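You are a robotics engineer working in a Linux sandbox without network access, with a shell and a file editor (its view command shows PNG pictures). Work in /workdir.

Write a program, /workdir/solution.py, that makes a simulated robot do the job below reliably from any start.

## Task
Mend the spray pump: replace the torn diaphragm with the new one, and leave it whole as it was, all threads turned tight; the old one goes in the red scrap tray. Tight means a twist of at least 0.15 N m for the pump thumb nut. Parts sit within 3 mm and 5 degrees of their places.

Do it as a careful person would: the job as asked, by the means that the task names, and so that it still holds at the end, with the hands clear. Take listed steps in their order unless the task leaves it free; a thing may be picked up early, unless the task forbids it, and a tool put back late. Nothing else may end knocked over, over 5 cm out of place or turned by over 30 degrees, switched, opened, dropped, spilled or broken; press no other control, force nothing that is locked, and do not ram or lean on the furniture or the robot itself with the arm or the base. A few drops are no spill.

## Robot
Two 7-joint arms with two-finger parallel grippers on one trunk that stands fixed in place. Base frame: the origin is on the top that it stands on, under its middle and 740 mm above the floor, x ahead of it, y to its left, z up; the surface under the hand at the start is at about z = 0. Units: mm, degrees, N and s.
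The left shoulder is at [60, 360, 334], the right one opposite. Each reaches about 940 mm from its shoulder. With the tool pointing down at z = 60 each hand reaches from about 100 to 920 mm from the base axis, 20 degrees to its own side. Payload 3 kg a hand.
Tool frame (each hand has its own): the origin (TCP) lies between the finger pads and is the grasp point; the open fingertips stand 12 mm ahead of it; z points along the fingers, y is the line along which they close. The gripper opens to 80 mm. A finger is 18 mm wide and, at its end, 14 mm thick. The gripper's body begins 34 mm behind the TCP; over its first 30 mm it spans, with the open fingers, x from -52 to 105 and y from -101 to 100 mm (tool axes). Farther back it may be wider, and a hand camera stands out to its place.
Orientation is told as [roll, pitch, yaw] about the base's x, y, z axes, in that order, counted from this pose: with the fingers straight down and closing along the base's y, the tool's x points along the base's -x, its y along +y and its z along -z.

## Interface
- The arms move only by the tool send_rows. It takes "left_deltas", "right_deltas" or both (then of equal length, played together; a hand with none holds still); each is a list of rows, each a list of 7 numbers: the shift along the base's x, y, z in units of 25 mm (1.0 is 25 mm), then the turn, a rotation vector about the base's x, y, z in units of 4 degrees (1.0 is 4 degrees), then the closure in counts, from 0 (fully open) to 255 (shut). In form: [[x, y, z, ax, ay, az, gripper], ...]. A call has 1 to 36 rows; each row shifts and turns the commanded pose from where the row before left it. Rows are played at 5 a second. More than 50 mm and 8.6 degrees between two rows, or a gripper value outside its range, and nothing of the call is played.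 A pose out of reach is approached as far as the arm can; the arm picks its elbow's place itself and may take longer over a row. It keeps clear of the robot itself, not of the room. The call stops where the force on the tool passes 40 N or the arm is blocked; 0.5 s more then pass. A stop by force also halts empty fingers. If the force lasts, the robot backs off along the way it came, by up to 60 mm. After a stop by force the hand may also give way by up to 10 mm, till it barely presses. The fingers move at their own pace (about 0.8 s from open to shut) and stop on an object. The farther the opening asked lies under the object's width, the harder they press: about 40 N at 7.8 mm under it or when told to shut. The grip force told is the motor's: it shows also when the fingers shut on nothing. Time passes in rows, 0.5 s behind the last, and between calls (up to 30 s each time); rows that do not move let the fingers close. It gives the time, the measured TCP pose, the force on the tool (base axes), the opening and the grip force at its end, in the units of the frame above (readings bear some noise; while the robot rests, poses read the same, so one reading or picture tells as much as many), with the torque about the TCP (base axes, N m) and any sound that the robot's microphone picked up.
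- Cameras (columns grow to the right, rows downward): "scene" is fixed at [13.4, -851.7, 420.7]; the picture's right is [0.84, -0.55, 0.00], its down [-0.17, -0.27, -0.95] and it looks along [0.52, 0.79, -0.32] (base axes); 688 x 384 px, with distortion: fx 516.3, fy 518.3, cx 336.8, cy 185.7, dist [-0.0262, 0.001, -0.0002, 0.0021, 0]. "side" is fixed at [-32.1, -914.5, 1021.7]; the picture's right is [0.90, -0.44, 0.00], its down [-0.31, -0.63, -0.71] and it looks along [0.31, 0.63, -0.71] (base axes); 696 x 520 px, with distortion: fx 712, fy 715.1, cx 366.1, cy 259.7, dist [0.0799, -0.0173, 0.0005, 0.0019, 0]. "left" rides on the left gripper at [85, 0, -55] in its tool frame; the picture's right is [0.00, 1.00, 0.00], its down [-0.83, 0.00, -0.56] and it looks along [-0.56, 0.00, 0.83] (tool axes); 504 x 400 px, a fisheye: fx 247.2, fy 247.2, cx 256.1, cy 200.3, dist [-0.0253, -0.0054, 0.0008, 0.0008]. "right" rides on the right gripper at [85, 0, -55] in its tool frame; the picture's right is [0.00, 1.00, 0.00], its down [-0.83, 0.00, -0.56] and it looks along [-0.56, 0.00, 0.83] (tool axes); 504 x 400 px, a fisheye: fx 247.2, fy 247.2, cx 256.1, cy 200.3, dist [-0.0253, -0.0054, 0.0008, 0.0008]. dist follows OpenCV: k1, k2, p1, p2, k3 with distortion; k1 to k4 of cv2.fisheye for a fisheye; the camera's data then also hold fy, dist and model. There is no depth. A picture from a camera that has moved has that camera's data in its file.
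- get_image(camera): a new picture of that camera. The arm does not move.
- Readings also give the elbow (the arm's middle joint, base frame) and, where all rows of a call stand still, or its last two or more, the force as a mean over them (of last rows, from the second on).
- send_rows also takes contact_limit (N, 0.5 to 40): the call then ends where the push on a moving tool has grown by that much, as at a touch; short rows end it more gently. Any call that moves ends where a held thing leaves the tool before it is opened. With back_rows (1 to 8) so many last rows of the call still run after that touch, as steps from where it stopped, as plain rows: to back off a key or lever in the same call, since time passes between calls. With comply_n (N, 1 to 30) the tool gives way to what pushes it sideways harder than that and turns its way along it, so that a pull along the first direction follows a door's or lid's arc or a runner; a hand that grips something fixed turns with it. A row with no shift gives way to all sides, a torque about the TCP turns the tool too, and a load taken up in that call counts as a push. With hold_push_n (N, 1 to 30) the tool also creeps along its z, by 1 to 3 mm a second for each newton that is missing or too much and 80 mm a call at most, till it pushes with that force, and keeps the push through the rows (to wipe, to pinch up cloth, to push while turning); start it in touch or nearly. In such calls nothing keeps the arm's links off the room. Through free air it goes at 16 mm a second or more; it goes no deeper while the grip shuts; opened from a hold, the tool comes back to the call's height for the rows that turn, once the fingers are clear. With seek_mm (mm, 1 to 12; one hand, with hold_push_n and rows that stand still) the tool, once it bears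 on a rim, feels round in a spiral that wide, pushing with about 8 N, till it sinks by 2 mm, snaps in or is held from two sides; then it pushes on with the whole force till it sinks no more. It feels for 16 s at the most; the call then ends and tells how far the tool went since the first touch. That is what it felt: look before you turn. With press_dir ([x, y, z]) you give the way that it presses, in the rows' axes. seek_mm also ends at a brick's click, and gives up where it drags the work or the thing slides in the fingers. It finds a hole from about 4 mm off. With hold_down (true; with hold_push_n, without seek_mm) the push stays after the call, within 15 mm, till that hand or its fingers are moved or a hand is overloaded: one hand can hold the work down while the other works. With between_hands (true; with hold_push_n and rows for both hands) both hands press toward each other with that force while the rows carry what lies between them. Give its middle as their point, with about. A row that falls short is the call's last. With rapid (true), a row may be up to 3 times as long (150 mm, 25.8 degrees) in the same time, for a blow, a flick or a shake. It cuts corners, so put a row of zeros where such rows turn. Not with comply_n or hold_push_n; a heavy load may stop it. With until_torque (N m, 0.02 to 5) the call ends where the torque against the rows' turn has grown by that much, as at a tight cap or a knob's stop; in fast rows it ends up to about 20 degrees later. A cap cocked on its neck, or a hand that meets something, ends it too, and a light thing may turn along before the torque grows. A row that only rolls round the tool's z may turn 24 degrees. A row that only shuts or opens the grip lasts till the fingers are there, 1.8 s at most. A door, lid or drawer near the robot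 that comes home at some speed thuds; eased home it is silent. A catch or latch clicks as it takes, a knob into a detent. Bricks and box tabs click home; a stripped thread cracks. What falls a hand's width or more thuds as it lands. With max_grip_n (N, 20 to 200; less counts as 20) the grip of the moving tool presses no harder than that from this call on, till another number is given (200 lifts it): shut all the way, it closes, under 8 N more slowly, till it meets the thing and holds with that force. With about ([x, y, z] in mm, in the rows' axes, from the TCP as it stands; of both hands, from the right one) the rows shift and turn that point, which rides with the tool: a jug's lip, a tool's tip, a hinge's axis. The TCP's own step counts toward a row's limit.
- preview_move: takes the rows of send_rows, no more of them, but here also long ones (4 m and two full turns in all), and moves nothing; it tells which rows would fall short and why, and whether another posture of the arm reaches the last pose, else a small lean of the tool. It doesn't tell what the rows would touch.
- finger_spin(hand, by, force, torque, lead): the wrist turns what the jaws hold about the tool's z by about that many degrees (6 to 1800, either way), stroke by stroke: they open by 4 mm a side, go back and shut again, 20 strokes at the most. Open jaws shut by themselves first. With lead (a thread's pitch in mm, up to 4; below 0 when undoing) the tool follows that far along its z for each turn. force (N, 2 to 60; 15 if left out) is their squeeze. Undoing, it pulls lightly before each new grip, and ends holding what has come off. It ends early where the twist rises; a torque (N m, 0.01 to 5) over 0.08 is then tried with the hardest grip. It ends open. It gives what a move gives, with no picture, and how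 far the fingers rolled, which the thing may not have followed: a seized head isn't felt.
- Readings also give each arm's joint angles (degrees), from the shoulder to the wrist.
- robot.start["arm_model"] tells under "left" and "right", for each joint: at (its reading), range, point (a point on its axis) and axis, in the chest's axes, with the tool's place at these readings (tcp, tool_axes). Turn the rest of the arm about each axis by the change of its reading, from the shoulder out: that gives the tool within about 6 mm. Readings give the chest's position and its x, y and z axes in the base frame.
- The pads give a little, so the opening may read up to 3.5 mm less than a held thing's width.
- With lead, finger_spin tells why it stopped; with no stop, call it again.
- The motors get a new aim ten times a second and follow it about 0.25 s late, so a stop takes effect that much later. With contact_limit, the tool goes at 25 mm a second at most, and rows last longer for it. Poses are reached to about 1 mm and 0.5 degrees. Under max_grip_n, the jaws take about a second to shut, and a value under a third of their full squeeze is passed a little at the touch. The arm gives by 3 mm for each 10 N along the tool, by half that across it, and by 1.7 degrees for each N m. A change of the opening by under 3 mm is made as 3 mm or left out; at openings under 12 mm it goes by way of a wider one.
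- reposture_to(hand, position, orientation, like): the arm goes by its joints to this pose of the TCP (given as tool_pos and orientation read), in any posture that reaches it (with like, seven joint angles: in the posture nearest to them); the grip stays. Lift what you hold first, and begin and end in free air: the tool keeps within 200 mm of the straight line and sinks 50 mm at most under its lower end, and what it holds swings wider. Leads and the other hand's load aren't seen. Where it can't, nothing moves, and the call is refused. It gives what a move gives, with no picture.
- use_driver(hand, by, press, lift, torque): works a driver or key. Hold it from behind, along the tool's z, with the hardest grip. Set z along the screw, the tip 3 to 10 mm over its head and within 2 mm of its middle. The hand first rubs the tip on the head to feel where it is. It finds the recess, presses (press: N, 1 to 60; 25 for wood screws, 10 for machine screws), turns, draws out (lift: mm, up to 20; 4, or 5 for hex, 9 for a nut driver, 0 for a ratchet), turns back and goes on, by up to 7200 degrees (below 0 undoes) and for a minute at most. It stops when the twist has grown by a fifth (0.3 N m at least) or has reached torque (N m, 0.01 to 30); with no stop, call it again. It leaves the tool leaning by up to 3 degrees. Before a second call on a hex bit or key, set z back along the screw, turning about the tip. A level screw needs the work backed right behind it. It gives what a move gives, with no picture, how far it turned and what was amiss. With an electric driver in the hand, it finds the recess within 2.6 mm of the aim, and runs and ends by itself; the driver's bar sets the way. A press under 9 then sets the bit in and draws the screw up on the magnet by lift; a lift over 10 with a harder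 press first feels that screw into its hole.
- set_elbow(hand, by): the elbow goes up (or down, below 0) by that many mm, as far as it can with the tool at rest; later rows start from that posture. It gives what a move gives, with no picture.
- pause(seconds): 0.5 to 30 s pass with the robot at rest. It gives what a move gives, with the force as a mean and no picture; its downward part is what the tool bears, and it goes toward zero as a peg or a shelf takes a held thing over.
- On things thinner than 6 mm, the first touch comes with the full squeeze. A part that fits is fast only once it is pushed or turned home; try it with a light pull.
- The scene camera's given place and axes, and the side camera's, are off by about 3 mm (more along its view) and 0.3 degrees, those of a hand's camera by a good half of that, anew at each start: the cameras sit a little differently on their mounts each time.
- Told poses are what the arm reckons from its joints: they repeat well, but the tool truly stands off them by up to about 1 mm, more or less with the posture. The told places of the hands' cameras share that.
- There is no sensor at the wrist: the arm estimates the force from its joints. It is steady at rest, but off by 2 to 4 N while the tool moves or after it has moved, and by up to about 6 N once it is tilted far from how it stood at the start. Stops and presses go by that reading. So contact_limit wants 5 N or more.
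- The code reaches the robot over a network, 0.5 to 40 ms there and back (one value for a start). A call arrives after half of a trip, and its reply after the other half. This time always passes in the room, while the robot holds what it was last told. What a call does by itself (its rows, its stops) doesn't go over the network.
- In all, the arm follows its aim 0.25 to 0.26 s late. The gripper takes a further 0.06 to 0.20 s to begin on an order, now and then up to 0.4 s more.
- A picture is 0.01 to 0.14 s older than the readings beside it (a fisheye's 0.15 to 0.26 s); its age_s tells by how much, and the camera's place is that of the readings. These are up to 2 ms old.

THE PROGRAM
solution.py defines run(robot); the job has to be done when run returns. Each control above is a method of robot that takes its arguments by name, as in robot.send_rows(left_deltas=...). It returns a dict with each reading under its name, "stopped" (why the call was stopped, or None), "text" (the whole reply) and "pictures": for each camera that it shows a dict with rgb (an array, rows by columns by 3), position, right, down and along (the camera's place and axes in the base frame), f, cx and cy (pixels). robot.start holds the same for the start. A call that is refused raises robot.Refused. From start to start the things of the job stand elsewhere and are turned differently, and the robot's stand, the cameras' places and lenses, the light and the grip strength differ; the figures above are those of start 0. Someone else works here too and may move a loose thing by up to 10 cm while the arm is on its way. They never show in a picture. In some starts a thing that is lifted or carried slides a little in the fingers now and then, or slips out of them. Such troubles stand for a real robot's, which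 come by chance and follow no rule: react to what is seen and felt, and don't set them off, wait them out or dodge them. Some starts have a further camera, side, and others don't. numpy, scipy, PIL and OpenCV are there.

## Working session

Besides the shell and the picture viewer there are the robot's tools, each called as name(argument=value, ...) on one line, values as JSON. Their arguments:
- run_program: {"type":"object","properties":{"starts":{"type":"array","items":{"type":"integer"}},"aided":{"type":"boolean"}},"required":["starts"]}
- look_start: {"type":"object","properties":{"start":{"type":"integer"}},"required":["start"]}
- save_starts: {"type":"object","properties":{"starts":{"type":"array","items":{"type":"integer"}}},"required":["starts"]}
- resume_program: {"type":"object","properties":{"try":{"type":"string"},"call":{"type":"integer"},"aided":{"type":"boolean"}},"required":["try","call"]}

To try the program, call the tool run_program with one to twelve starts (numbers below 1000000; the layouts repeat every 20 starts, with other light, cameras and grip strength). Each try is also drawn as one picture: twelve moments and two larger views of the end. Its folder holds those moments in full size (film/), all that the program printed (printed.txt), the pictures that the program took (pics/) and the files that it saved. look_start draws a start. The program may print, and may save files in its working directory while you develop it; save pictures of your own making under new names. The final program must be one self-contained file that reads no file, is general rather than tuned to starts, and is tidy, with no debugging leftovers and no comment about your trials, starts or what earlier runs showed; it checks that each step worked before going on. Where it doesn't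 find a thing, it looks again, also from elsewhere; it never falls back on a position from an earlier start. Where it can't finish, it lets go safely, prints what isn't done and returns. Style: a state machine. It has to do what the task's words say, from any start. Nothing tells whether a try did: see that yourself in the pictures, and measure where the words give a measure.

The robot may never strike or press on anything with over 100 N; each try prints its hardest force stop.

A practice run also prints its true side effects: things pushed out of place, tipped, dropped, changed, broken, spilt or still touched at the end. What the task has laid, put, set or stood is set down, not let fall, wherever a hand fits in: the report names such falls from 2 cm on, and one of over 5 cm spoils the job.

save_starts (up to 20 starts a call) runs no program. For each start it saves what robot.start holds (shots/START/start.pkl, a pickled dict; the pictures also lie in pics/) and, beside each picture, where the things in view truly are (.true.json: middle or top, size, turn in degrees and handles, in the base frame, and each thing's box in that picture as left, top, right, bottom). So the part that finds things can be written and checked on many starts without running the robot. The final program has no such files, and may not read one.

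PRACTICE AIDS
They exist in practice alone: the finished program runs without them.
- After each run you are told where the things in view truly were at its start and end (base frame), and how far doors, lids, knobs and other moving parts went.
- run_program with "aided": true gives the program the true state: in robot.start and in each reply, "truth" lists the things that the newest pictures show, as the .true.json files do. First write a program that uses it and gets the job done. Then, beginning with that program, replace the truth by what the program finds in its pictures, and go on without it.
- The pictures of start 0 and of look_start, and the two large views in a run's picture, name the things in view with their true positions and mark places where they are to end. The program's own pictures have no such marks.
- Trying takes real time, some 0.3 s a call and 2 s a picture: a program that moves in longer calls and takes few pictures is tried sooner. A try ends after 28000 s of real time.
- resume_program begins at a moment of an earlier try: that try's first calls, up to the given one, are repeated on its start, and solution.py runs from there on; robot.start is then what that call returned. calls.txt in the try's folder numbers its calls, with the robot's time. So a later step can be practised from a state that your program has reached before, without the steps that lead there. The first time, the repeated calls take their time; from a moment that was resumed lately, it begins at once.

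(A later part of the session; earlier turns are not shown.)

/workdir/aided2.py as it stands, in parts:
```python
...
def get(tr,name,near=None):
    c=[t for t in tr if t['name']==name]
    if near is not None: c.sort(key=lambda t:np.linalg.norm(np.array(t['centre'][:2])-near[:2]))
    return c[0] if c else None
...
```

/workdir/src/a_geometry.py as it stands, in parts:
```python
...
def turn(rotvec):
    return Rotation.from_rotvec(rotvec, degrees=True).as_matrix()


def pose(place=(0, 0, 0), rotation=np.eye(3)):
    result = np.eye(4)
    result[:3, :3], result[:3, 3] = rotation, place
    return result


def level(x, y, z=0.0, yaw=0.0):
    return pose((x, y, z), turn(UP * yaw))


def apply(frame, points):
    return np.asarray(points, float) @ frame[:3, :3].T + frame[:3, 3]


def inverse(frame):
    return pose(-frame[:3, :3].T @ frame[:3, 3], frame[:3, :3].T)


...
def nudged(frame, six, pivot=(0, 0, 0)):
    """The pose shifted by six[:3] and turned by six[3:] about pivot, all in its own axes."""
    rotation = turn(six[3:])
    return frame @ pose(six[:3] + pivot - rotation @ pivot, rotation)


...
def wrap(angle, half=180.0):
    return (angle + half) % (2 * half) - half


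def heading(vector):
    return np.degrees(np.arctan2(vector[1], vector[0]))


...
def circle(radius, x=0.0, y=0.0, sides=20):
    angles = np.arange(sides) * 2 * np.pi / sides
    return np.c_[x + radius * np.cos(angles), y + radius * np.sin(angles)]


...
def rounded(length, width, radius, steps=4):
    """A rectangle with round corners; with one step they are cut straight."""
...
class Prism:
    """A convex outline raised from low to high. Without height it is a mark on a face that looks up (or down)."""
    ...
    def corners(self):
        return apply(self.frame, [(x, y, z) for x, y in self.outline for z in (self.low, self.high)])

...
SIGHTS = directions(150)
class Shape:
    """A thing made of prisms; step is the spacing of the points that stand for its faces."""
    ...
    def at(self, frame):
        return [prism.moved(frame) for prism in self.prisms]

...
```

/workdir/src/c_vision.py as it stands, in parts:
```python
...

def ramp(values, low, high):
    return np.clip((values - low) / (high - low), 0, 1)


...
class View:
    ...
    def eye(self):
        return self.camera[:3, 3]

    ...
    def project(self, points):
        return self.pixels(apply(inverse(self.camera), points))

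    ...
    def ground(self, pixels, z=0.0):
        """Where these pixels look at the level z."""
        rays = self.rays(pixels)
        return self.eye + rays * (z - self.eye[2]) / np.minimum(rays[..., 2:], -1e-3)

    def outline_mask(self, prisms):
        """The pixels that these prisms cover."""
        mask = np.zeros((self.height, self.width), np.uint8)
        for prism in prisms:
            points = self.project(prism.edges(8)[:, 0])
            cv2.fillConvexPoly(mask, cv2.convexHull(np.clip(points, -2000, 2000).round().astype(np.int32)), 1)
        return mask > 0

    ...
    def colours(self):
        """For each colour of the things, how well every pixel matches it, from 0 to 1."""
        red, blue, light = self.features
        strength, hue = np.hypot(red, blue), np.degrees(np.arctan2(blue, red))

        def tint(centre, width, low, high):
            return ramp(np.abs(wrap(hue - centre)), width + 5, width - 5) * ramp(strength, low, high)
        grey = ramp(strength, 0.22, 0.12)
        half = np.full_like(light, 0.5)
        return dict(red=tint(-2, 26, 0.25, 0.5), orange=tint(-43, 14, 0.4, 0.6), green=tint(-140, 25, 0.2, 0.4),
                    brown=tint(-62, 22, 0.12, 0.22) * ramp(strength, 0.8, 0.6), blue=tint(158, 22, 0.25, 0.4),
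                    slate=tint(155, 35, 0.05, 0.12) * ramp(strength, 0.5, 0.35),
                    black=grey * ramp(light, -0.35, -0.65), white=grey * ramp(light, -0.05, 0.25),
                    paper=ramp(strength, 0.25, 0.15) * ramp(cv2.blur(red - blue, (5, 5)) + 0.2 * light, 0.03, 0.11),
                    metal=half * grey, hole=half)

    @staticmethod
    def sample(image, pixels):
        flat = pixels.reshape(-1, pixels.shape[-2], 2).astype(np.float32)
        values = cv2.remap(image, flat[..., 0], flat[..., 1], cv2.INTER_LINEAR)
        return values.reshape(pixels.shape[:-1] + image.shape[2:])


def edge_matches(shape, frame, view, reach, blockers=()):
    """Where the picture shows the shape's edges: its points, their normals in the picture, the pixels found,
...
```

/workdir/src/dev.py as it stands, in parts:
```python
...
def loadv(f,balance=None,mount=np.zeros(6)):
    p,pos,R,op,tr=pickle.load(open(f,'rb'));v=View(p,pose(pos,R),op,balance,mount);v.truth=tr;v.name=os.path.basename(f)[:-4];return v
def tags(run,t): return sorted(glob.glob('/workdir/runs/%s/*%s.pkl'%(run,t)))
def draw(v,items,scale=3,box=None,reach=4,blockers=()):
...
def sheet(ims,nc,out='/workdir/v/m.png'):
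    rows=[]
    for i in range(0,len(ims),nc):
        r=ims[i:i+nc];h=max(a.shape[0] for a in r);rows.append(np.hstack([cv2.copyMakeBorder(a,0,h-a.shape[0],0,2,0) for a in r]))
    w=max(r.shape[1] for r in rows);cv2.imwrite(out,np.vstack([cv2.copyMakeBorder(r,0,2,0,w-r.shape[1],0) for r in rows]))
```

View /workdir/v/m.png

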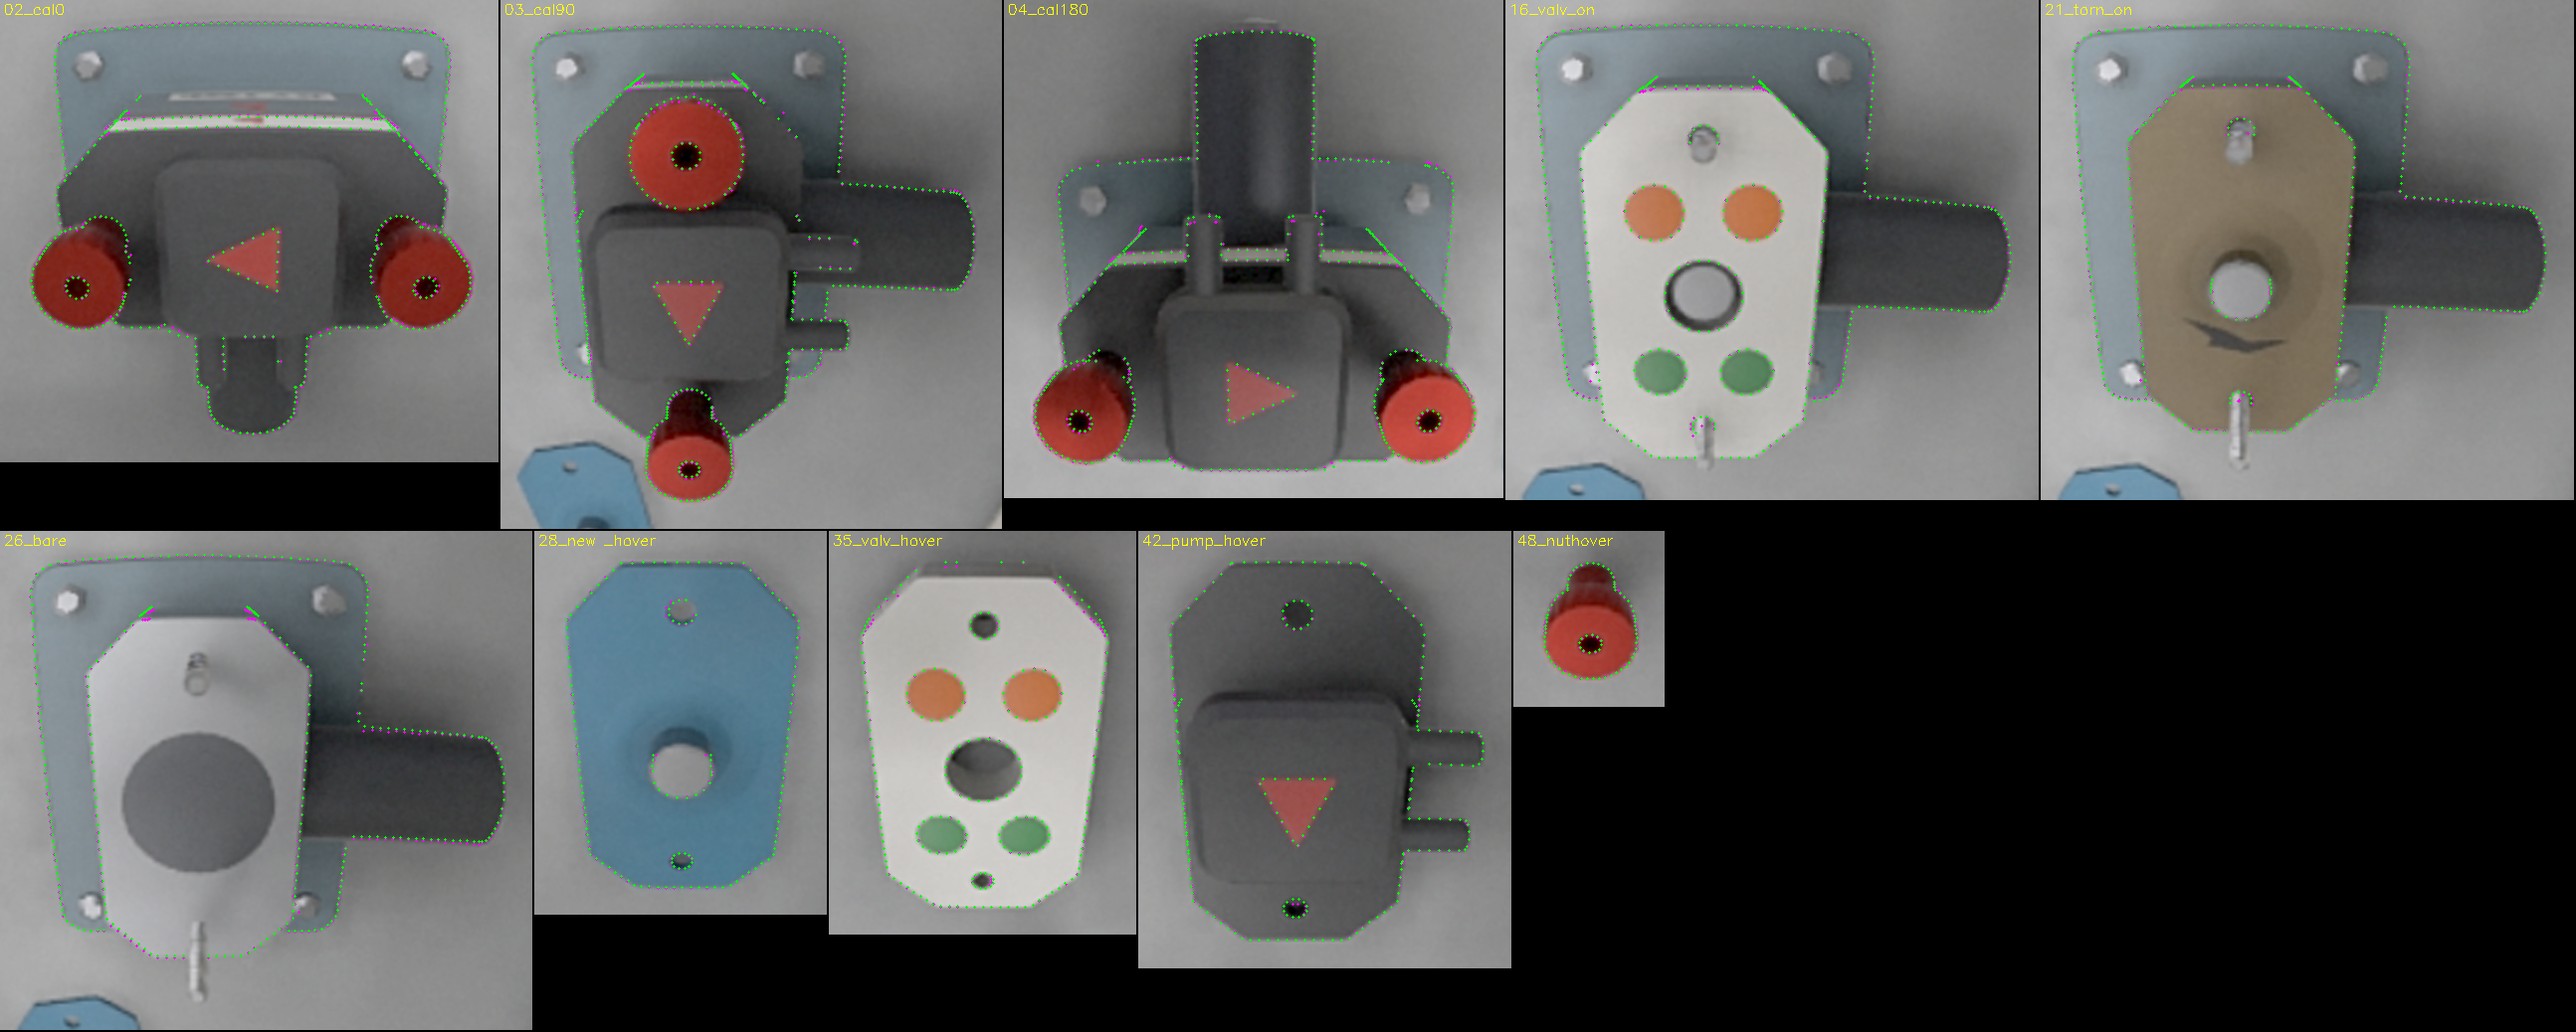

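```bash
cd /workdir/src && cp b_shapes.py zz_shapes_param.py && cat > b_shapes.py <<'E'


# ---------------------------------------------------------------------------- the things of the job

STUDS = (-38.0, 38.0)
STUD_TOP = 73.0
OUTLINE = rounded(98, 54, 13.1, 1)
SIDEWAYS = pose(rotation=turn((-90, 0, 0)))
LENGTHWAYS = pose(rotation=np.array([[0, 0, 1], [1, 0, 0], [0, 1, 0]]))


def bores(radius, places, top):
    return [Prism("hole", circle(radius, x), z, facing=way) for x in places for z, way in ((top, 1), (0, -1))]


def diaphragm(colour):
    return Shape([Prism(colour, OUTLINE, 0, 3), Prism("metal", circle(7.3), 3, 13), *bores(3.1, STUDS, 3)])


NEW, TORN = diaphragm("blue"), diaphragm("brown")
NUT = Shape([Prism("red", circle(6.2), 0, 17.5), Prism("red", circle(10.75, sides=24), 17.5, 27),
             *bores(2.6, [0], 27)], step=3)
VALVE = Shape([Prism("white", OUTLINE, 0, 12), *bores(3.1, STUDS, 12), *bores(9.4, [0], 12),
               *(Prism(colour, circle(6.7, x, y), 12) for colour, x in (("orange", -21), ("green", 21))
                 for y in (-11, 11))])
HEAD = Shape([Prism("black", OUTLINE, 0, 6), Prism("black", rounded(45, 48, 7), 6, 20, sharp=False),
              Prism("red", [(-6.2, -8.3), (10.4, 0), (-6.2, 8.3)], 20), *bores(3.1, STUDS, 6),
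              *(Prism("black", circle(3.7, x, -13, 12), 20, 39.8, SIDEWAYS) for x in (-11, 11))])
BODY = Shape([Prism("slate", rounded(129.6, 99.6, 8.5), 0, 5), Prism("metal", OUTLINE, 5, 42, sharp=False),
              Prism("black", circle(16.5, 0, -22.2), 27, 87.5, SIDEWAYS),
              *(Prism("metal", circle(2.5, x, 0, 8), 42, STUD_TOP, sharp=False) for x in STUDS),
              *(Prism("metal", circle(5, x, y, 6), 5, 9, sharp=False) for x in (-54, 54) for y in (-39, 39))], step=8)
TRAY = Shape([Prism("red", rounded(170, 120, 12), 0, 22)], step=12)
TRAY_FLOOR = 4.0
LEAFLET = Shape([Prism("paper", [(-96, 0), (96, 0), (36, 265)], -210, 210, LENGTHWAYS)], step=20)
PUMP = Shape([*BODY.prisms, *VALVE.at(level(0, 0, 45)), *HEAD.at(level(0, 0, 57)),
              *(prism for x in STUDS for prism in NUT.at(level(x, 0, 63)))], step=7)
E
python3 - <<'E'
s=open('c_vision.py').read()
s=s.replace('''    @staticmethod
    def sample(''','''    def evidence(self, colour, ignored):
        """How much each pixel speaks for (above 0) or against a thing of that colour."""
        weight, doubt = EVIDENCE[colour]
        return (weight * (self.colours[colour] - doubt) * (self.open_field & ~ignored)).astype(np.float32)

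    @staticmethod
    def sample(''')
s=s.replace('''def ramp(''','''EVIDENCE = dict(red=(2, 0.5), orange=(4, 0.5), green=(4, 0.5), brown=(2, 0.5), blue=(2, 0.5), slate=(1.5, 0.5),
                black=(0.8, 0.5), white=(0.8, 0.35), paper=(2, 0.5), metal=(0, 0), hole=(0, 0))


def ramp(''')
s+='''

class Matcher:
    """Rates poses of a shape by the colours that some views show there; known things are left out."""

    def __init__(self, shape, views, known=()):
        self.shape, self.views = shape, views
        self.points, colours, self.shown = shape.skin
        self.colours, self.layer = np.unique(colours, return_inverse=True)
        self.ignored = [view.outline_mask([prism for other, frame in known for prism in other.at(frame)])
                        for view in views]
        self.atlases = [np.vstack([view.evidence(colour, ignored) for colour in self.colours])
                        for view, ignored in zip(views, self.ignored)]

    def scores(self, frames, atlases=None):
        total = np.zeros(len(frames))
        for view, atlas in zip(self.views, atlases or self.atlases):
            for first in range(0, len(frames), 400):
                local = (inverse(view.camera) @ frames[first:first + 400]).astype(np.float32)
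                points = self.points.astype(np.float32) @ local[:, :3, :3].transpose(0, 2, 1) + local[:, None, :3, 3]
                eyes = -np.einsum("mji,mj->mi", local[:, :3, :3], local[:, :3, 3]) - self.shape.middle
                areas = self.shown[(eyes @ SIGHTS.T).argmax(1)] / np.maximum((points * points).sum(-1), 1600)
                pixels = np.clip(view.pixels(points), 0, (view.width - 1, view.height - 1))
                pixels[..., 1] += self.layer * view.height
                total[first:first + 400] += (view.sample(atlas, pixels) * areas).sum(1) * view.lens["f"] ** 2
        return total

    def quality(self, frame):
        """The pose's score as a share of the best that it could have."""
        ideal = [np.vstack([(view.open_field & ~ignored) * np.float32(EVIDENCE[colour][0] * (1 - EVIDENCE[colour][1]))
                            for colour in self.colours]) for view, ignored in zip(self.views, self.ignored)]
        return self.scores(frame[None])[0] / max(self.scores(frame[None], ideal)[0], 40)

    def seeds(self, colours, heights):
        """Points at these heights behind the larger patches of these colours."""
        found = []
        for view, ignored in zip(self.views, self.ignored):
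            patches = (sum(view.colours[colour] for colour in colours) > 0.5) & view.open_field & ~ignored
            _, _, stats, centres = cv2.connectedComponentsWithStats(patches.astype(np.uint8))
            for k in 1 + np.argsort(-stats[1:, cv2.CC_STAT_AREA])[:12]:
                if stats[k, cv2.CC_STAT_AREA] >= 8:
                    found += [view.ground(centres[k], z) for z in heights]
        found = np.array(found).reshape(-1, 3)
        return found[np.linalg.norm(found[:, :2], axis=1) < 1000]

    def climb(self, frames, spread, axes=np.eye(3), rivals=6, rounds=10):
        """Improve the best of these poses by ever smaller random changes along the given axes."""
        random = np.random.default_rng(0)
        scores, leaders = self.scores(frames), []
        for k in np.argsort(-scores):
            if all(np.abs(apply(frames[k] - frames[j], self.shape.corners)).max() > 0.6 * self.shape.radius
                   for j in leaders):
                leaders.append(k)
            if len(leaders) == rivals:
                break
        best, middle = frames[leaders], np.r_[self.shape.middle, 1]
        for k in range(rounds):
            trials = np.repeat(best, 40, 0)
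            six = random.normal(size=(len(trials), 6)) * spread * 0.12 ** (k / rounds)
            six[::40] = 0
            centres = (trials @ middle)[:, :3] + six[:, :3] @ axes.T
            trials[:, :3, :3] = turn(six[:, 3:] @ axes.T) @ trials[:, :3, :3]
            trials[:, :3, 3] = centres - trials[:, :3, :3] @ middle[:3]
            scores = self.scores(trials).reshape(-1, 40)
            best = trials[np.arange(len(best)) * 40 + scores.argmax(1)]
        return best[np.argsort(-scores.max(1))]


def fit_edges(shape, frame, views, spread, axes=None, blockers=(), mount_spread=None):
    """Lay the shape's edges on those in the views. The pose may change by about spread, along and about the
    given axes; with mount_spread the camera's seat on the hand is fitted too. Gives the pose, the share of
    edge points that agree with it, and the camera's correction."""
    axes = frame if axes is None else axes
    spread = np.r_[spread, [] if mount_spread is None else mount_spread]
    change, agreeing = np.zeros(len(spread)), 0.0

    def place(values):
        if mount_spread is not None:
            for view in views:
                view.camera = nudged(view.told, values[6:])
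        return nudged(axes, values[:6]) @ inverse(axes) @ frame

    for reach in (6, 4, 3, 2.5, 2.5):
        matches = [edge_matches(shape, place(change), view, reach, blockers) for view in views]
        if sum(len(match[0]) for match in matches) < 10:
            return frame, 0.0, change[6:]

        def misses(values):
            placed = place(values)
            return np.concatenate([((view.project(apply(placed, points)) - pixels) * normals).sum(1)
                                   for view, (points, normals, pixels, _) in zip(views, matches)])
        start = misses(change)
        slopes = np.array([misses(change + step) - start for step in np.eye(len(change)) * 1e-3]).T * 1e3
        step = np.zeros(len(change))
        for _ in range(5):
            weights = 0.5 / (1 + ((start + slopes @ step) / (0.25 * reach)) ** 2)
            step = np.linalg.solve(slopes.T @ (slopes * weights[:, None]) + np.diag(spread ** -2.0),
                                   -slopes.T @ (weights * start) - change / spread ** 2)
        change = change + step
        agreeing = (np.abs(misses(change)) < 1).sum() / sum(match[3] for match in matches)
    return place(change), agreeing, change[6:]


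ON_TABLE = np.array([8, 8, 0.5, 0.3, 0.3, 10])
ANYHOW = np.array([8, 8, 8, 15, 15, 15.0])


def find_level(shape, colours, views, known=(), z=0.0):
    """The poses, best first, in which the shape seems to stand upright at the level z, and its matcher."""
    matcher = Matcher(shape, views, known)
    seeds = matcher.seeds(colours, [z + shape.middle[2]])
    if not len(seeds):
        return [], matcher
    frames = np.array([level(*seed[:2], z, yaw) for seed in seeds for yaw in range(0, 360, 15)])
    return matcher.climb(frames, np.array([1, 1, 0, 0, 0, 0]) * 0.25 * shape.radius + (0, 0, 0, 0, 0, 12)), matcher
'''
open('c_vision.py','w').write(s)
E
sed -i 's/^from scipy.optimize import least_squares\n//; /least_squares/d' a_geometry.py
cat > t2.py <<'E'
from dev import *
import time
runs=['012_start1']+['013_start%d'%s for s in (22,25,27,30,36)]
ims=[]
def tp(v,n): 
    t=[t for t in v.truth if t['name']==n][0];return level(*t.get('centre',t.get('top'))[:2],0,t['yaw'])
def err(T,G,half=180): return '%s %.1f'%((T[:3,3]-G[:3,3]).round(1),wrap(heading(T[:3,0])-heading(G[:3,0]),half))
for run in runs:
    o=loadv(tags(run,'over')[0]);print(run);items=[]
    for sh,cols,n,half in ((PUMP,['red'],'valve plate',180),(TRAY,['red'],'red scrap tray',90),(LEAFLET,['paper'],'pump leaflet',180),(NEW,['blue'],'new diaphragm',90)):
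        t0=time.time();fs,m=find_level(sh,cols,[o]);T,ag,_=fit_edges(sh,fs[0],[o],ON_TABLE)
        print('  ',n,'coarse',err(fs[0],tp(o,n),half),'fine',err(T,tp(o,n),half),'q',[round(float(m.quality(f)),2) for f in fs[:3]],'ag %.2f'%ag,'%.1fs'%(time.time()-t0));items.append((sh,T))
    ims.append(draw(o,items,1.3,box=(0,0,504,400)))
    vs=[loadv(tags(run,t)[0],o.balance) for t in ('cal0','cal90','cal180')]
    t0=time.time();T,ag,mt=fit_edges(PUMP,items[0][1],vs,[5,5,1,.2,.2,3],mount_spread=[2,2,2,.2,.2,.2])
    print('   cal',err(T,tp(o,'valve plate')),'ag %.2f'%ag,mt,'%.1fs'%(time.time()-t0))
sheet(ims,3)
E
python3 t2.py
```

```text
012_start1
   valve plate coarse [-1.5 -1.4  0. ] 0.3 fine [-1.7 -0.1 -0.2] -0.2 q [0.73, 0.38, 0.0] ag 0.92 1.0s
   red scrap tray coarse [-0.1  3.   0. ] -6.2 fine [-0.5  2.  -0.4] 0.1 q [0.91, 0.89, 0.92] ag 0.99 0.1s
   pump leaflet coarse [ 35.4 130.7   0. ] 168.4 fine [ 32.7 127.7  -0. ] 179.5 q [0.36, 0.36, 0.4] ag 0.52 0.2s
   new diaphragm coarse [-1.4  2.   0. ] -1.7 fine [-1.5  0.4 -0.1] -0.5 q [0.9, 0.92, 0.92] ag 0.95 0.1s
   cal [-1.2  0.4 -0.3] -0.1 ag 0.93 [ 0.81 -0.14 -0.73 -0.28 -0.03 -0.01] 0.3s
013_start22
   valve plate coarse [0.8 0.2 0. ] 0.5 fine [-0.9  0.7  0.6] 0.1 q [0.7, 0.35, 0.4] ag 0.90 0.3s
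   red scrap tray coarse [2.3 2.7 0. ] 1.1 fine [-0.7  6.1 -0.3] 1.0 q [0.96, 0.98, 0.97] ag 0.92 0.1s
   pump leaflet coarse [151.4 -77.5   0. ] 174.3 fine [161.1 -74.4   0.1] -174.8 q [0.67, 0.68, 0.71] ag 0.15 0.1s
   new diaphragm coarse [-0.4  0.7  0. ] -1.7 fine [-0.4 -0.2  0.1] -0.4 q [0.92, 0.91, 0.91] ag 0.98 0.1s
   cal [1.4 0.9 1. ] -0.0 ag 0.92 [-0.77  0.76  2.2  -0.27  0.09  0.06] 0.3s
013_start25
   valve plate coarse [ 0.6 -0.4  0. ] 0.3 fine [0.  0.5 0.1] -0.1 q [0.77, 0.39, 0.01] ag 0.92 0.3s
   red scrap tray coarse [ 0.5 -0.5  0. ] -5.5 fine [ 0.   2.8 -0.6] 0.3 q [0.89, 0.9, 0.92] ag 0.95 0.1s
   pump leaflet coarse [-8.1 12.6  0. ] 179.5 fine [ 4.5  1.2 -0. ] 179.6 q [0.3, 0.4, 0.57] ag 0.74 0.1s
   new diaphragm coarse [ 0.8 -1.   0. ] 3.2 fine [ 0.7 -0.4  0. ] 0.5 q [0.92, 0.92, 0.91] ag 0.93 0.1s
   cal [0.8 1.1 0.2] -0.1 ag 0.93 [-0.58 -0.05  0.03 -0.2   0.15  0.12] 0.3s
013_start27
   valve plate coarse [1.3 1.1 0. ] 0.0 fine [ 1.4  1.4 -0.7] -0.0 q [0.67, 0.39, -0.12] ag 0.88 0.3s
   red scrap tray coarse [ 3.1 -1.3  0. ] 0.5 fine [-0.5  0.9 -0.2] 0.9 q [0.96, 0.95, 0.93] ag 0.73 0.1s
   pump leaflet coarse [69.8 23.1  0. ] -178.3 fine [71.4 26.6  0. ] -179.7 q [0.42, 0.39, 0.41] ag 0.12 0.1s
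   new diaphragm coarse [1.7 5.3 0. ] 1.1 fine [ 1.6  4.  -0.2] -0.4 q [0.82, 0.81, 0.84] ag 0.88 0.1s
   cal [-0.8  1.4 -0.6] -0.4 ag 0.71 [-0.3  -0.99 -0.17 -0.41 -0.1  -0.07] 0.3s
013_start30
   valve plate coarse [ 2.  -0.6  0. ] 0.1 fine [ 1.8 -1.9 -0.7] 0.0 q [0.69, 0.35, -0.02] ag 0.84 0.3s
   red scrap tray coarse [ 0.6 -6.9  0. ] -5.0 fine [ 0.8 -1.9 -0.5] 0.8 q [0.86, 0.86, 0.88] ag 0.43 0.1s
   pump leaflet coarse [-4.9  0.5  0. ] -0.6 fine [ 4.3 -2.1 -0. ] -0.0 q [0.34, 0.47, 0.54] ag 0.89 0.1s
   new diaphragm coarse [ 3.  -0.7  0. ] 1.8 fine [ 3.  -1.4 -0.2] 0.7 q [0.9, 0.89, 0.88] ag 0.93 0.1s
   cal [ 1.9 -1.7 -1. ] 0.2 ag 0.73 [ 0.72 -0.3  -1.81 -0.05  0.15  0.09] 0.3s
013_start36
   valve plate coarse [-2.3 -2.   0. ] 1.6 fine [-2.6 -1.8 -0.4] -0.2 q [0.74, 0.44, -0.16] ag 0.94 0.3s
   red scrap tray coarse [-0.6 -0.7  0. ] 1.4 fine [-1.9 -0.4 -0.7] 0.1 q [0.98, 0.99, 0.98] ag 0.57 0.1s
   pump leaflet coarse [-7.1 -1.1  0. ] 1.2 fine [-0.4 -2.7  0.1] 0.2 q [0.44, 0.55, 0.49] ag 0.79 0.1s
   new diaphragm coarse [-2.8 -1.9  0. ] -4.3 fine [-3.2 -2.4 -0.1] -0.7 q [0.87, 0.87, 0.9] ag 0.94 0.1s
   cal [-0.5 -0.3 -0.3] -0.1 ag 0.83 [ 2.    0.94  0.72 -0.26  0.14  0.07] 0.3s
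```

View /workdir/v/m.png

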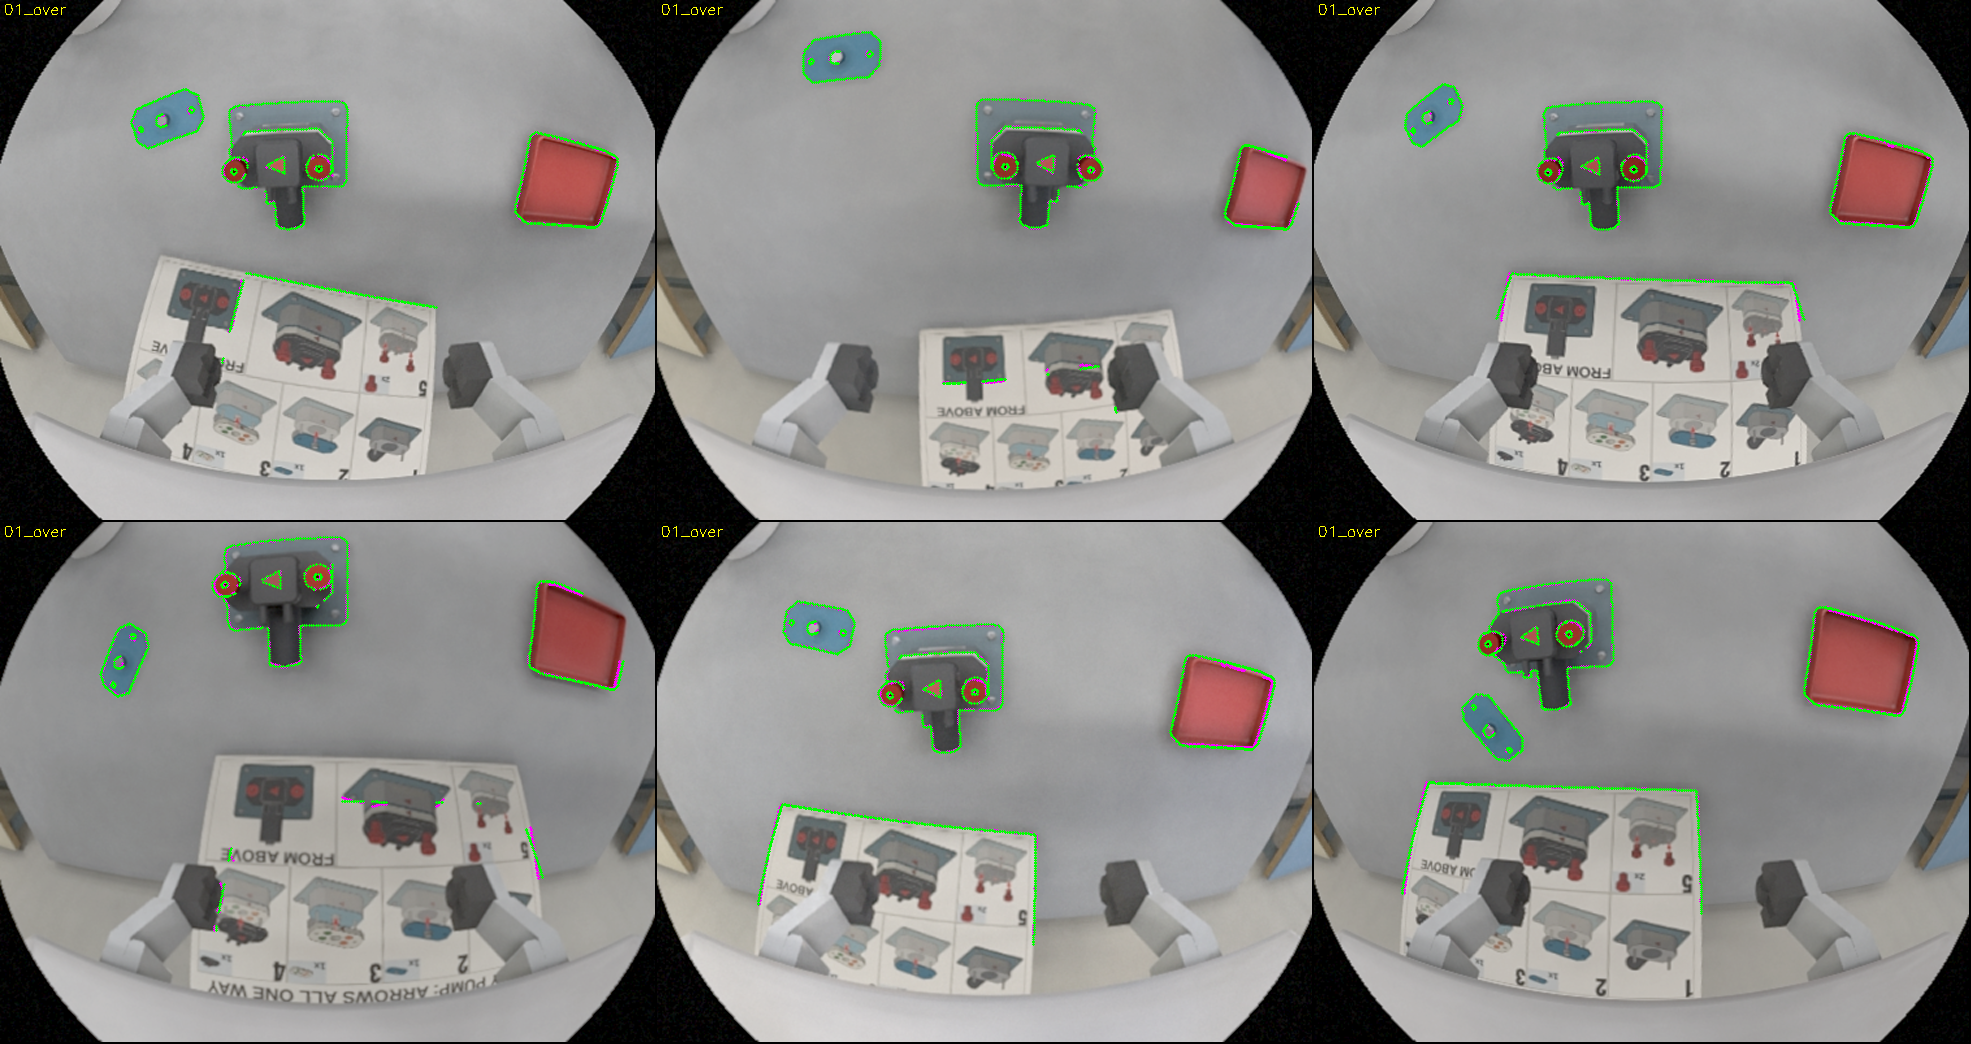

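```bash
cd /workdir/src && python3 - <<'E'
s=open('c_vision.py').read()
s=s.replace('''paper=ramp(strength, 0.25, 0.15) * ramp(cv2.blur(red - blue, (5, 5)) + 0.2 * light, 0.03, 0.11),
''','''paper=np.maximum(paper, 0.6 * printed), ''').replace('''0.6 * printed),                     metal''','''0.6 * printed), metal''')
s=s.replace('''        half = np.full_like''','''        paper = ramp(strength, 0.25, 0.15) * ramp(cv2.blur(red - blue, (5, 5)) + 0.2 * light, 0.03, 0.11)
        printed = cv2.morphologyEx(paper, cv2.MORPH_CLOSE, np.ones((61, 61), np.uint8))
        half = np.full_like''')
open('c_vision.py','w').write(s)
E
cat > t3.py <<'E'
from dev import *
import time
runs=['012_start1']+['013_start%d'%s for s in (22,25,27,30,36)]
DOWN=np.diag([-1.,1,-1]);ims=[]
def tp(v,n): 
    t=[t for t in v.truth if t['name']==n][0];return level(*t.get('centre',t.get('top'))[:2],0,t['yaw'])
def err(T,G,half=180): return '%s %.1f'%((T[:3,3]-G[:3,3]).round(1),wrap(heading(T[:3,0])-heading(G[:3,0]),half))
for run in runs:
    o=loadv(tags(run,'over')[0]);print(run)
    m=Matcher(LEAFLET,[o]);fs=np.array([level(x,y,0,a) for x in range(350,900,25) for y in range(-500,501,50) for a in (-120,-105,-90,-75,-60)])
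    fs=m.climb(fs,np.array([25,40,0,0,0,8]));r=[fit_edges(LEAFLET,f,[o],ON_TABLE*[3,3,1,1,1,1]) for f in fs[:3]]
    print('  leaf',err(fs[0],tp(o,'pump leaflet')),[(err(a[0],tp(o,'pump leaflet')),round(float(a[1]),2)) for a in r])
    vs=[loadv(tags(run,t)[0],o.balance) for t in ('cal0','cal90','cal180')]
    P,ag,mt=fit_edges(PUMP,tp(o,'valve plate'),vs,[5,5,1,.2,.2,3],mount_spread=[2,2,2,.2,.2,.2])
    for pat,sh,n,g in (('nutup*',NUT,'pump thumb nut',(0,0,24)),('nutabove',NUT,'pump thumb nut',(0,0,24)),('pump_up',HEAD,'pump head',(25,0,13.5)),('pump_above',HEAD,'pump head',(25,0,13.5)),('valv_up',VALVE,'valve plate',(0,0,14)),('valv_above',VALVE,'valve plate',(0,0,14)),('torn_dn',TORN,'torn diaphragm',(0,0,16.5)),('new _above',NEW,'new diaphragm',(0,0,16.5))):
        for f in tags(run,pat)[-2 if pat=='nutabove' else -1:]:
            v=loadv(f,o.balance,mt);N=v.tool@inverse(pose(g,DOWN));t0=time.time()
            knob=sh in (NEW,TORN)
            m=Matcher(sh,[v]);c=m.climb(np.array([N]+[nudged(v.tool,np.array([0,0,0,0,a,0]))@inverse(v.tool)@N for a in (-40,-20,20,40)]),np.array([2,0,2,0,6,6*knob]),v.tool[:3,:3])[0]
            T,ag,_=fit_edges(sh,c,[v],np.array([4,.5,4,.5+2*knob,8,.5+8*knob]),v.tool)
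            def six(T): 
                Dl=inverse(N)@T;return np.r_[Dl[:3,3],Rotation.from_matrix(Dl[:3,:3]).as_rotvec(degrees=True)].round(1)
            k=sorted([q for q in v.truth if q['name']==n],key=lambda q:np.linalg.norm(q['centre']-v.tool[:3,3]))[0]
            mid=(sh.corners.min(0)+sh.corners.max(0))/2
            print('  ',v.name,'coarse',six(c),'fine',six(T),'ag %.2f q %.2f'%(ag,m.quality(T)),'| err',(apply(T,mid)-k['centre']-(P[:3,3]-tp(o,'valve plate')[:3,3])).round(1),'tilt',k['tilt'])
            if run in (runs[0],runs[1],runs[4]): ims.append(draw(v,[(sh,T)],1.6))
sheet(ims,7)
E
python3 t3.py
```

```text
012_start1
  leaf [-1.9  1.5  0. ] -2.2 [('[ 1.5 -1.2 -0.1] -0.5', 0.88), ('[ 1.5 -1.2 -0.1] -0.5', 0.88), ('[ 1.5 -1.2 -0.2] -0.5', 0.88)]
   55_nutup coarse [ 1.   0.  -1.  -0.  -1.2 -0. ] fine [-0.2 -1.5  0.  -0.1 -0.7 -0. ] ag 0.75 q 0.98 | err [-0.1 -1.   0.2] tilt 0
   50_nutabove coarse [ 0.1  0.   0.4 -0.  -2.   0. ] fine [-1.5  0.6  1.   0.3 -0.1  0. ] ag 0.86 q 0.99 | err [-0.1  0.   0.8] tilt 1
   56_nutabove coarse [-19.    0.    9.   -0.   26.8  -0. ] fine [-16.5  -0.2   7.3   0.   21.4   0. ] ag 0.51 q 0.99 | err [-2.2 -0.9  3.4] tilt 50
   44_pump_up coarse [ 1.6  0.  -2.2  0.  -0.2 -0. ] fine [ 0.1 -1.3 -0.3  0.   0.1  0.1] ag 0.89 q 0.94 | err [-0.1 -0.6 -0.4] tilt 0
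   45_pump_above coarse [ 0.7  0.   0.2 -0.  -0.6  0. ] fine [ 0.6 -1.2 -0.1  0.1  0.3  0.2] ag 0.82 q 0.95 | err [-0.7 -0.9 -0.1] tilt 0
   37_valv_up coarse [-3.4  0.   6.7 -0.  41.6  0. ] fine [-5.   0.4  7.4  0.  40.7 -0.2] ag 0.18 q -0.11 | err [2.  1.2 5.8] tilt 0
   38_valv_above coarse [ 8.8  0.  -4.9 -0.  -3.8 -0. ] fine [ 0.6 -1.6  0.4 -0.  -0.1 -0.2] ag 0.91 q -0.07 | err [-0.4 -1.  -0.2] tilt 0
   24_torn_dn coarse [ 2.5  0.  -1.6  0.1 -1.7  1.2] fine [ 0.5 -1.1 -0.5 -1.1 -0.4  0.1] ag 0.74 q 0.87 | err [ 0.4 -0.7  0. ] tilt 0
   31_new _above coarse [-3.5  0.   1.2  0.  -1.5  0.5] fine [ 0.5 -1.2  0.  -0.9 -0.4 -0.2] ag 0.87 q 0.94 | err [-0.1 -1.  -0.5] tilt 0
013_start22
  leaf [-5.6  0.   0. ] -1.1 [('[ 5.3 -1.1  0.3] 0.5', 0.76), ('[ 5.3 -1.1  0.3] 0.5', 0.76), ('[  15.3 -123.4    0. ] 0.3', 0.53)]
   08_nutup1 coarse [ 6.1 -0.  -2.2  0.  -3.2  0. ] fine [-0.3  1.1  1.   0.3 -0.4  0.1] ag 0.87 q 0.98 | err [-0.4 -1.  -0.1] tilt 0
   13_pump_up coarse [ 1.   0.  -0.8 -0.   0.5  0. ] fine [-0.5  1.3  1.3 -0.   0.  -0.2] ag 0.76 q 0.87 | err [-0.3 -0.2 -0.2] tilt 0
   18_valv_up coarse [ 0.7 -0.   0.2 -0.  -1.3 -0. ] fine [-0.8  1.2  1.   0.2 -0.3 -0. ] ag 0.91 q 0.09 | err [-0.1  0.   0.6] tilt 0
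   24_torn_dn coarse [ 0.5  0.  -0.7  0.1 -3.8  3.3] fine [-0.9  1.8 -0.5  5.  -2.5  7.4] ag 0.56 q 0.75 | err [-0.3 -0.7  1.3] tilt 3
013_start25
  leaf [3.2 1.6 0. ] -2.2 [('[3.6 0.1 0.6] -0.3', 0.87), ('[3.6 0.1 0.6] -0.3', 0.87), ('[ 32.7 -62.9  -0. ] 24.8', 0.11)]
   56_nutup coarse [-9.9  0.   6.  -0.  17.7  0. ] fine [-1.5  0.5  1.   0.1 -0.7 -0. ] ag 0.72 q 0.99 | err [-0.2  0.5  0.5] tilt 0
   50_nutabove coarse [-8.5  0.   5.4  0.  25.2  0. ] fine [-1.9  0.9  1.6  0.4 11.9 -0. ] ag 0.48 q 0.96 | err [-0.1  0.1  0.8] tilt 0
   57_nutabove coarse [-17.5  -0.    7.3   0.   26.5  -0. ] fine [-15.5   1.    6.    0.2  22.8  -0.2] ag 0.49 q 1.00 | err [-1.9 -0.1  2. ] tilt 47
   44_pump_up coarse [-0.5 -0.   0.1  0.  -0.6 -0. ] fine [-1.3  0.6  0.5 -0.   0.1 -0.1] ag 0.88 q 0.93 | err [-0.3  0.3  0.4] tilt 0
   45_pump_above coarse [-0.4  0.  -0.5 -0.  -0.2 -0. ] fine [-1.1  0.5  0.6  0.   0.2 -0.1] ag 0.86 q 0.91 | err [-0.5 -0.7  0.2] tilt 0
   37_valv_up coarse [ 5.6 -0.  -3.2  0.  -1.4 -0. ] fine [-0.8  0.6  0.5  0.2 -0.1 -0.1] ag 0.93 q -0.06 | err [ 0.  -0.2  0.1] tilt 0
   38_valv_above coarse [ 3.3  0.  -1.9 -0.  -0.   0. ] fine [-0.7  0.8  0.6  0.2 -0.1 -0.1] ag 0.90 q 0.01 | err [0.1 0.1 0.4] tilt 0
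   24_torn_dn coarse [-1.2 -0.   4.9 -0.1 -4.4 -1.6] fine [-0.2  0.3  1.5  0.6 -4.4 -0.9] ag 0.49 q 0.81 | err [ 0.2 -0.4  1.1] tilt 0
   31_new _above coarse [-3.2  0.   1.3  0.  -2.   0.1] fine [-0.   0.2  0.5  0.5 -0.1  0.3] ag 0.90 q 0.95 | err [-0.7  0.3 -0.2] tilt 0
013_start27
  leaf [-3.5  2.4  0. ] -0.9 [('[ 1.1  1.5 -0.5] 0.1', 0.81), ('[ 1.1  1.5 -0.5] 0.1', 0.81), ('[ 1.1  1.6 -0.5] 0.1', 0.81)]
   08_nutup1 coarse [-0.5 -0.  -1.3  0.   8.   0. ] fine [-0.9 -0.1 -0.4 -0.1 -0.2 -0. ] ag 0.83 q 0.98 | err [ 0.4 -0.6  0.2] tilt 0
   13_pump_up coarse [-2.  -0.  -0.2  0.  -0.3  0. ] fine [-2.2 -0.5 -0.2 -0.2 -0.3  0.2] ag 0.81 q 0.95 | err [0.7 0.2 0.4] tilt 0
   18_valv_up coarse [  0.8   0.   -4.7  -0.  -33.6   0. ] fine [  2.9  -0.3  -7.3  -0.1 -36.1   0. ] ag 0.26 q 0.02 | err [ 1.2 -0.6 12.5] tilt 0
013_start30
  leaf [-4.5 -1.9  0. ] -0.5 [('[ 4.3 -2.1 -0. ] -0.0', 0.89), ('[ 4.3 -2.1 -0. ] -0.0', 0.89), ('[ 4.3 -2.1 -0. ] -0.0', 0.89)]
   08_nutup1 coarse [-2.6 -0.  -0.7  0.  17.7 -0. ] fine [-0.5  1.3 -1.1  0.3  0.6  0.1] ag 0.81 q 0.98 | err [-0.   0.2  0.4] tilt 0
   13_pump_up coarse [ 1.9  0.  -4.3 -0.   4.3 -0. ] fine [ 0.1  1.  -1.3  0.3  3.6 -0.3] ag 0.55 q 0.90 | err [-0.5  0.5 -0.5] tilt 0
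013_start36
  leaf [-8.2 -4.4  0. ] 0.8 [('[-0.3 -2.7  0. ] 0.2', 0.79), ('[-0.3 -2.7  0. ] 0.2', 0.79), ('[-0.3 -2.7  0. ] 0.2', 0.79)]
   08_nutup1 coarse [-1.4 -0.  -0.3 -0.  -0.2  0. ] fine [-1.5 -0.1 -0.2 -0.  -0.6  0. ] ag 0.76 q 0.98 | err [0.2 1.8 0.4] tilt 0
   13_pump_up coarse [-1.1  0.  -1.3 -0.   3.9  0. ] fine [-1.7  0.2 -0.4  0.1  3.3 -0.1] ag 0.60 q 0.94 | err [ 0.5  1.5 -0.4] tilt 0
   18_valv_up coarse [ 4.7  0.  -2.9 -0.  -2.7 -0. ] fine [-1.4 -0.2  0.6  0.1 -0.5 -0.1] ag 0.88 q 0.11 | err [ 0.2  2.3 21.2] tilt 8
```

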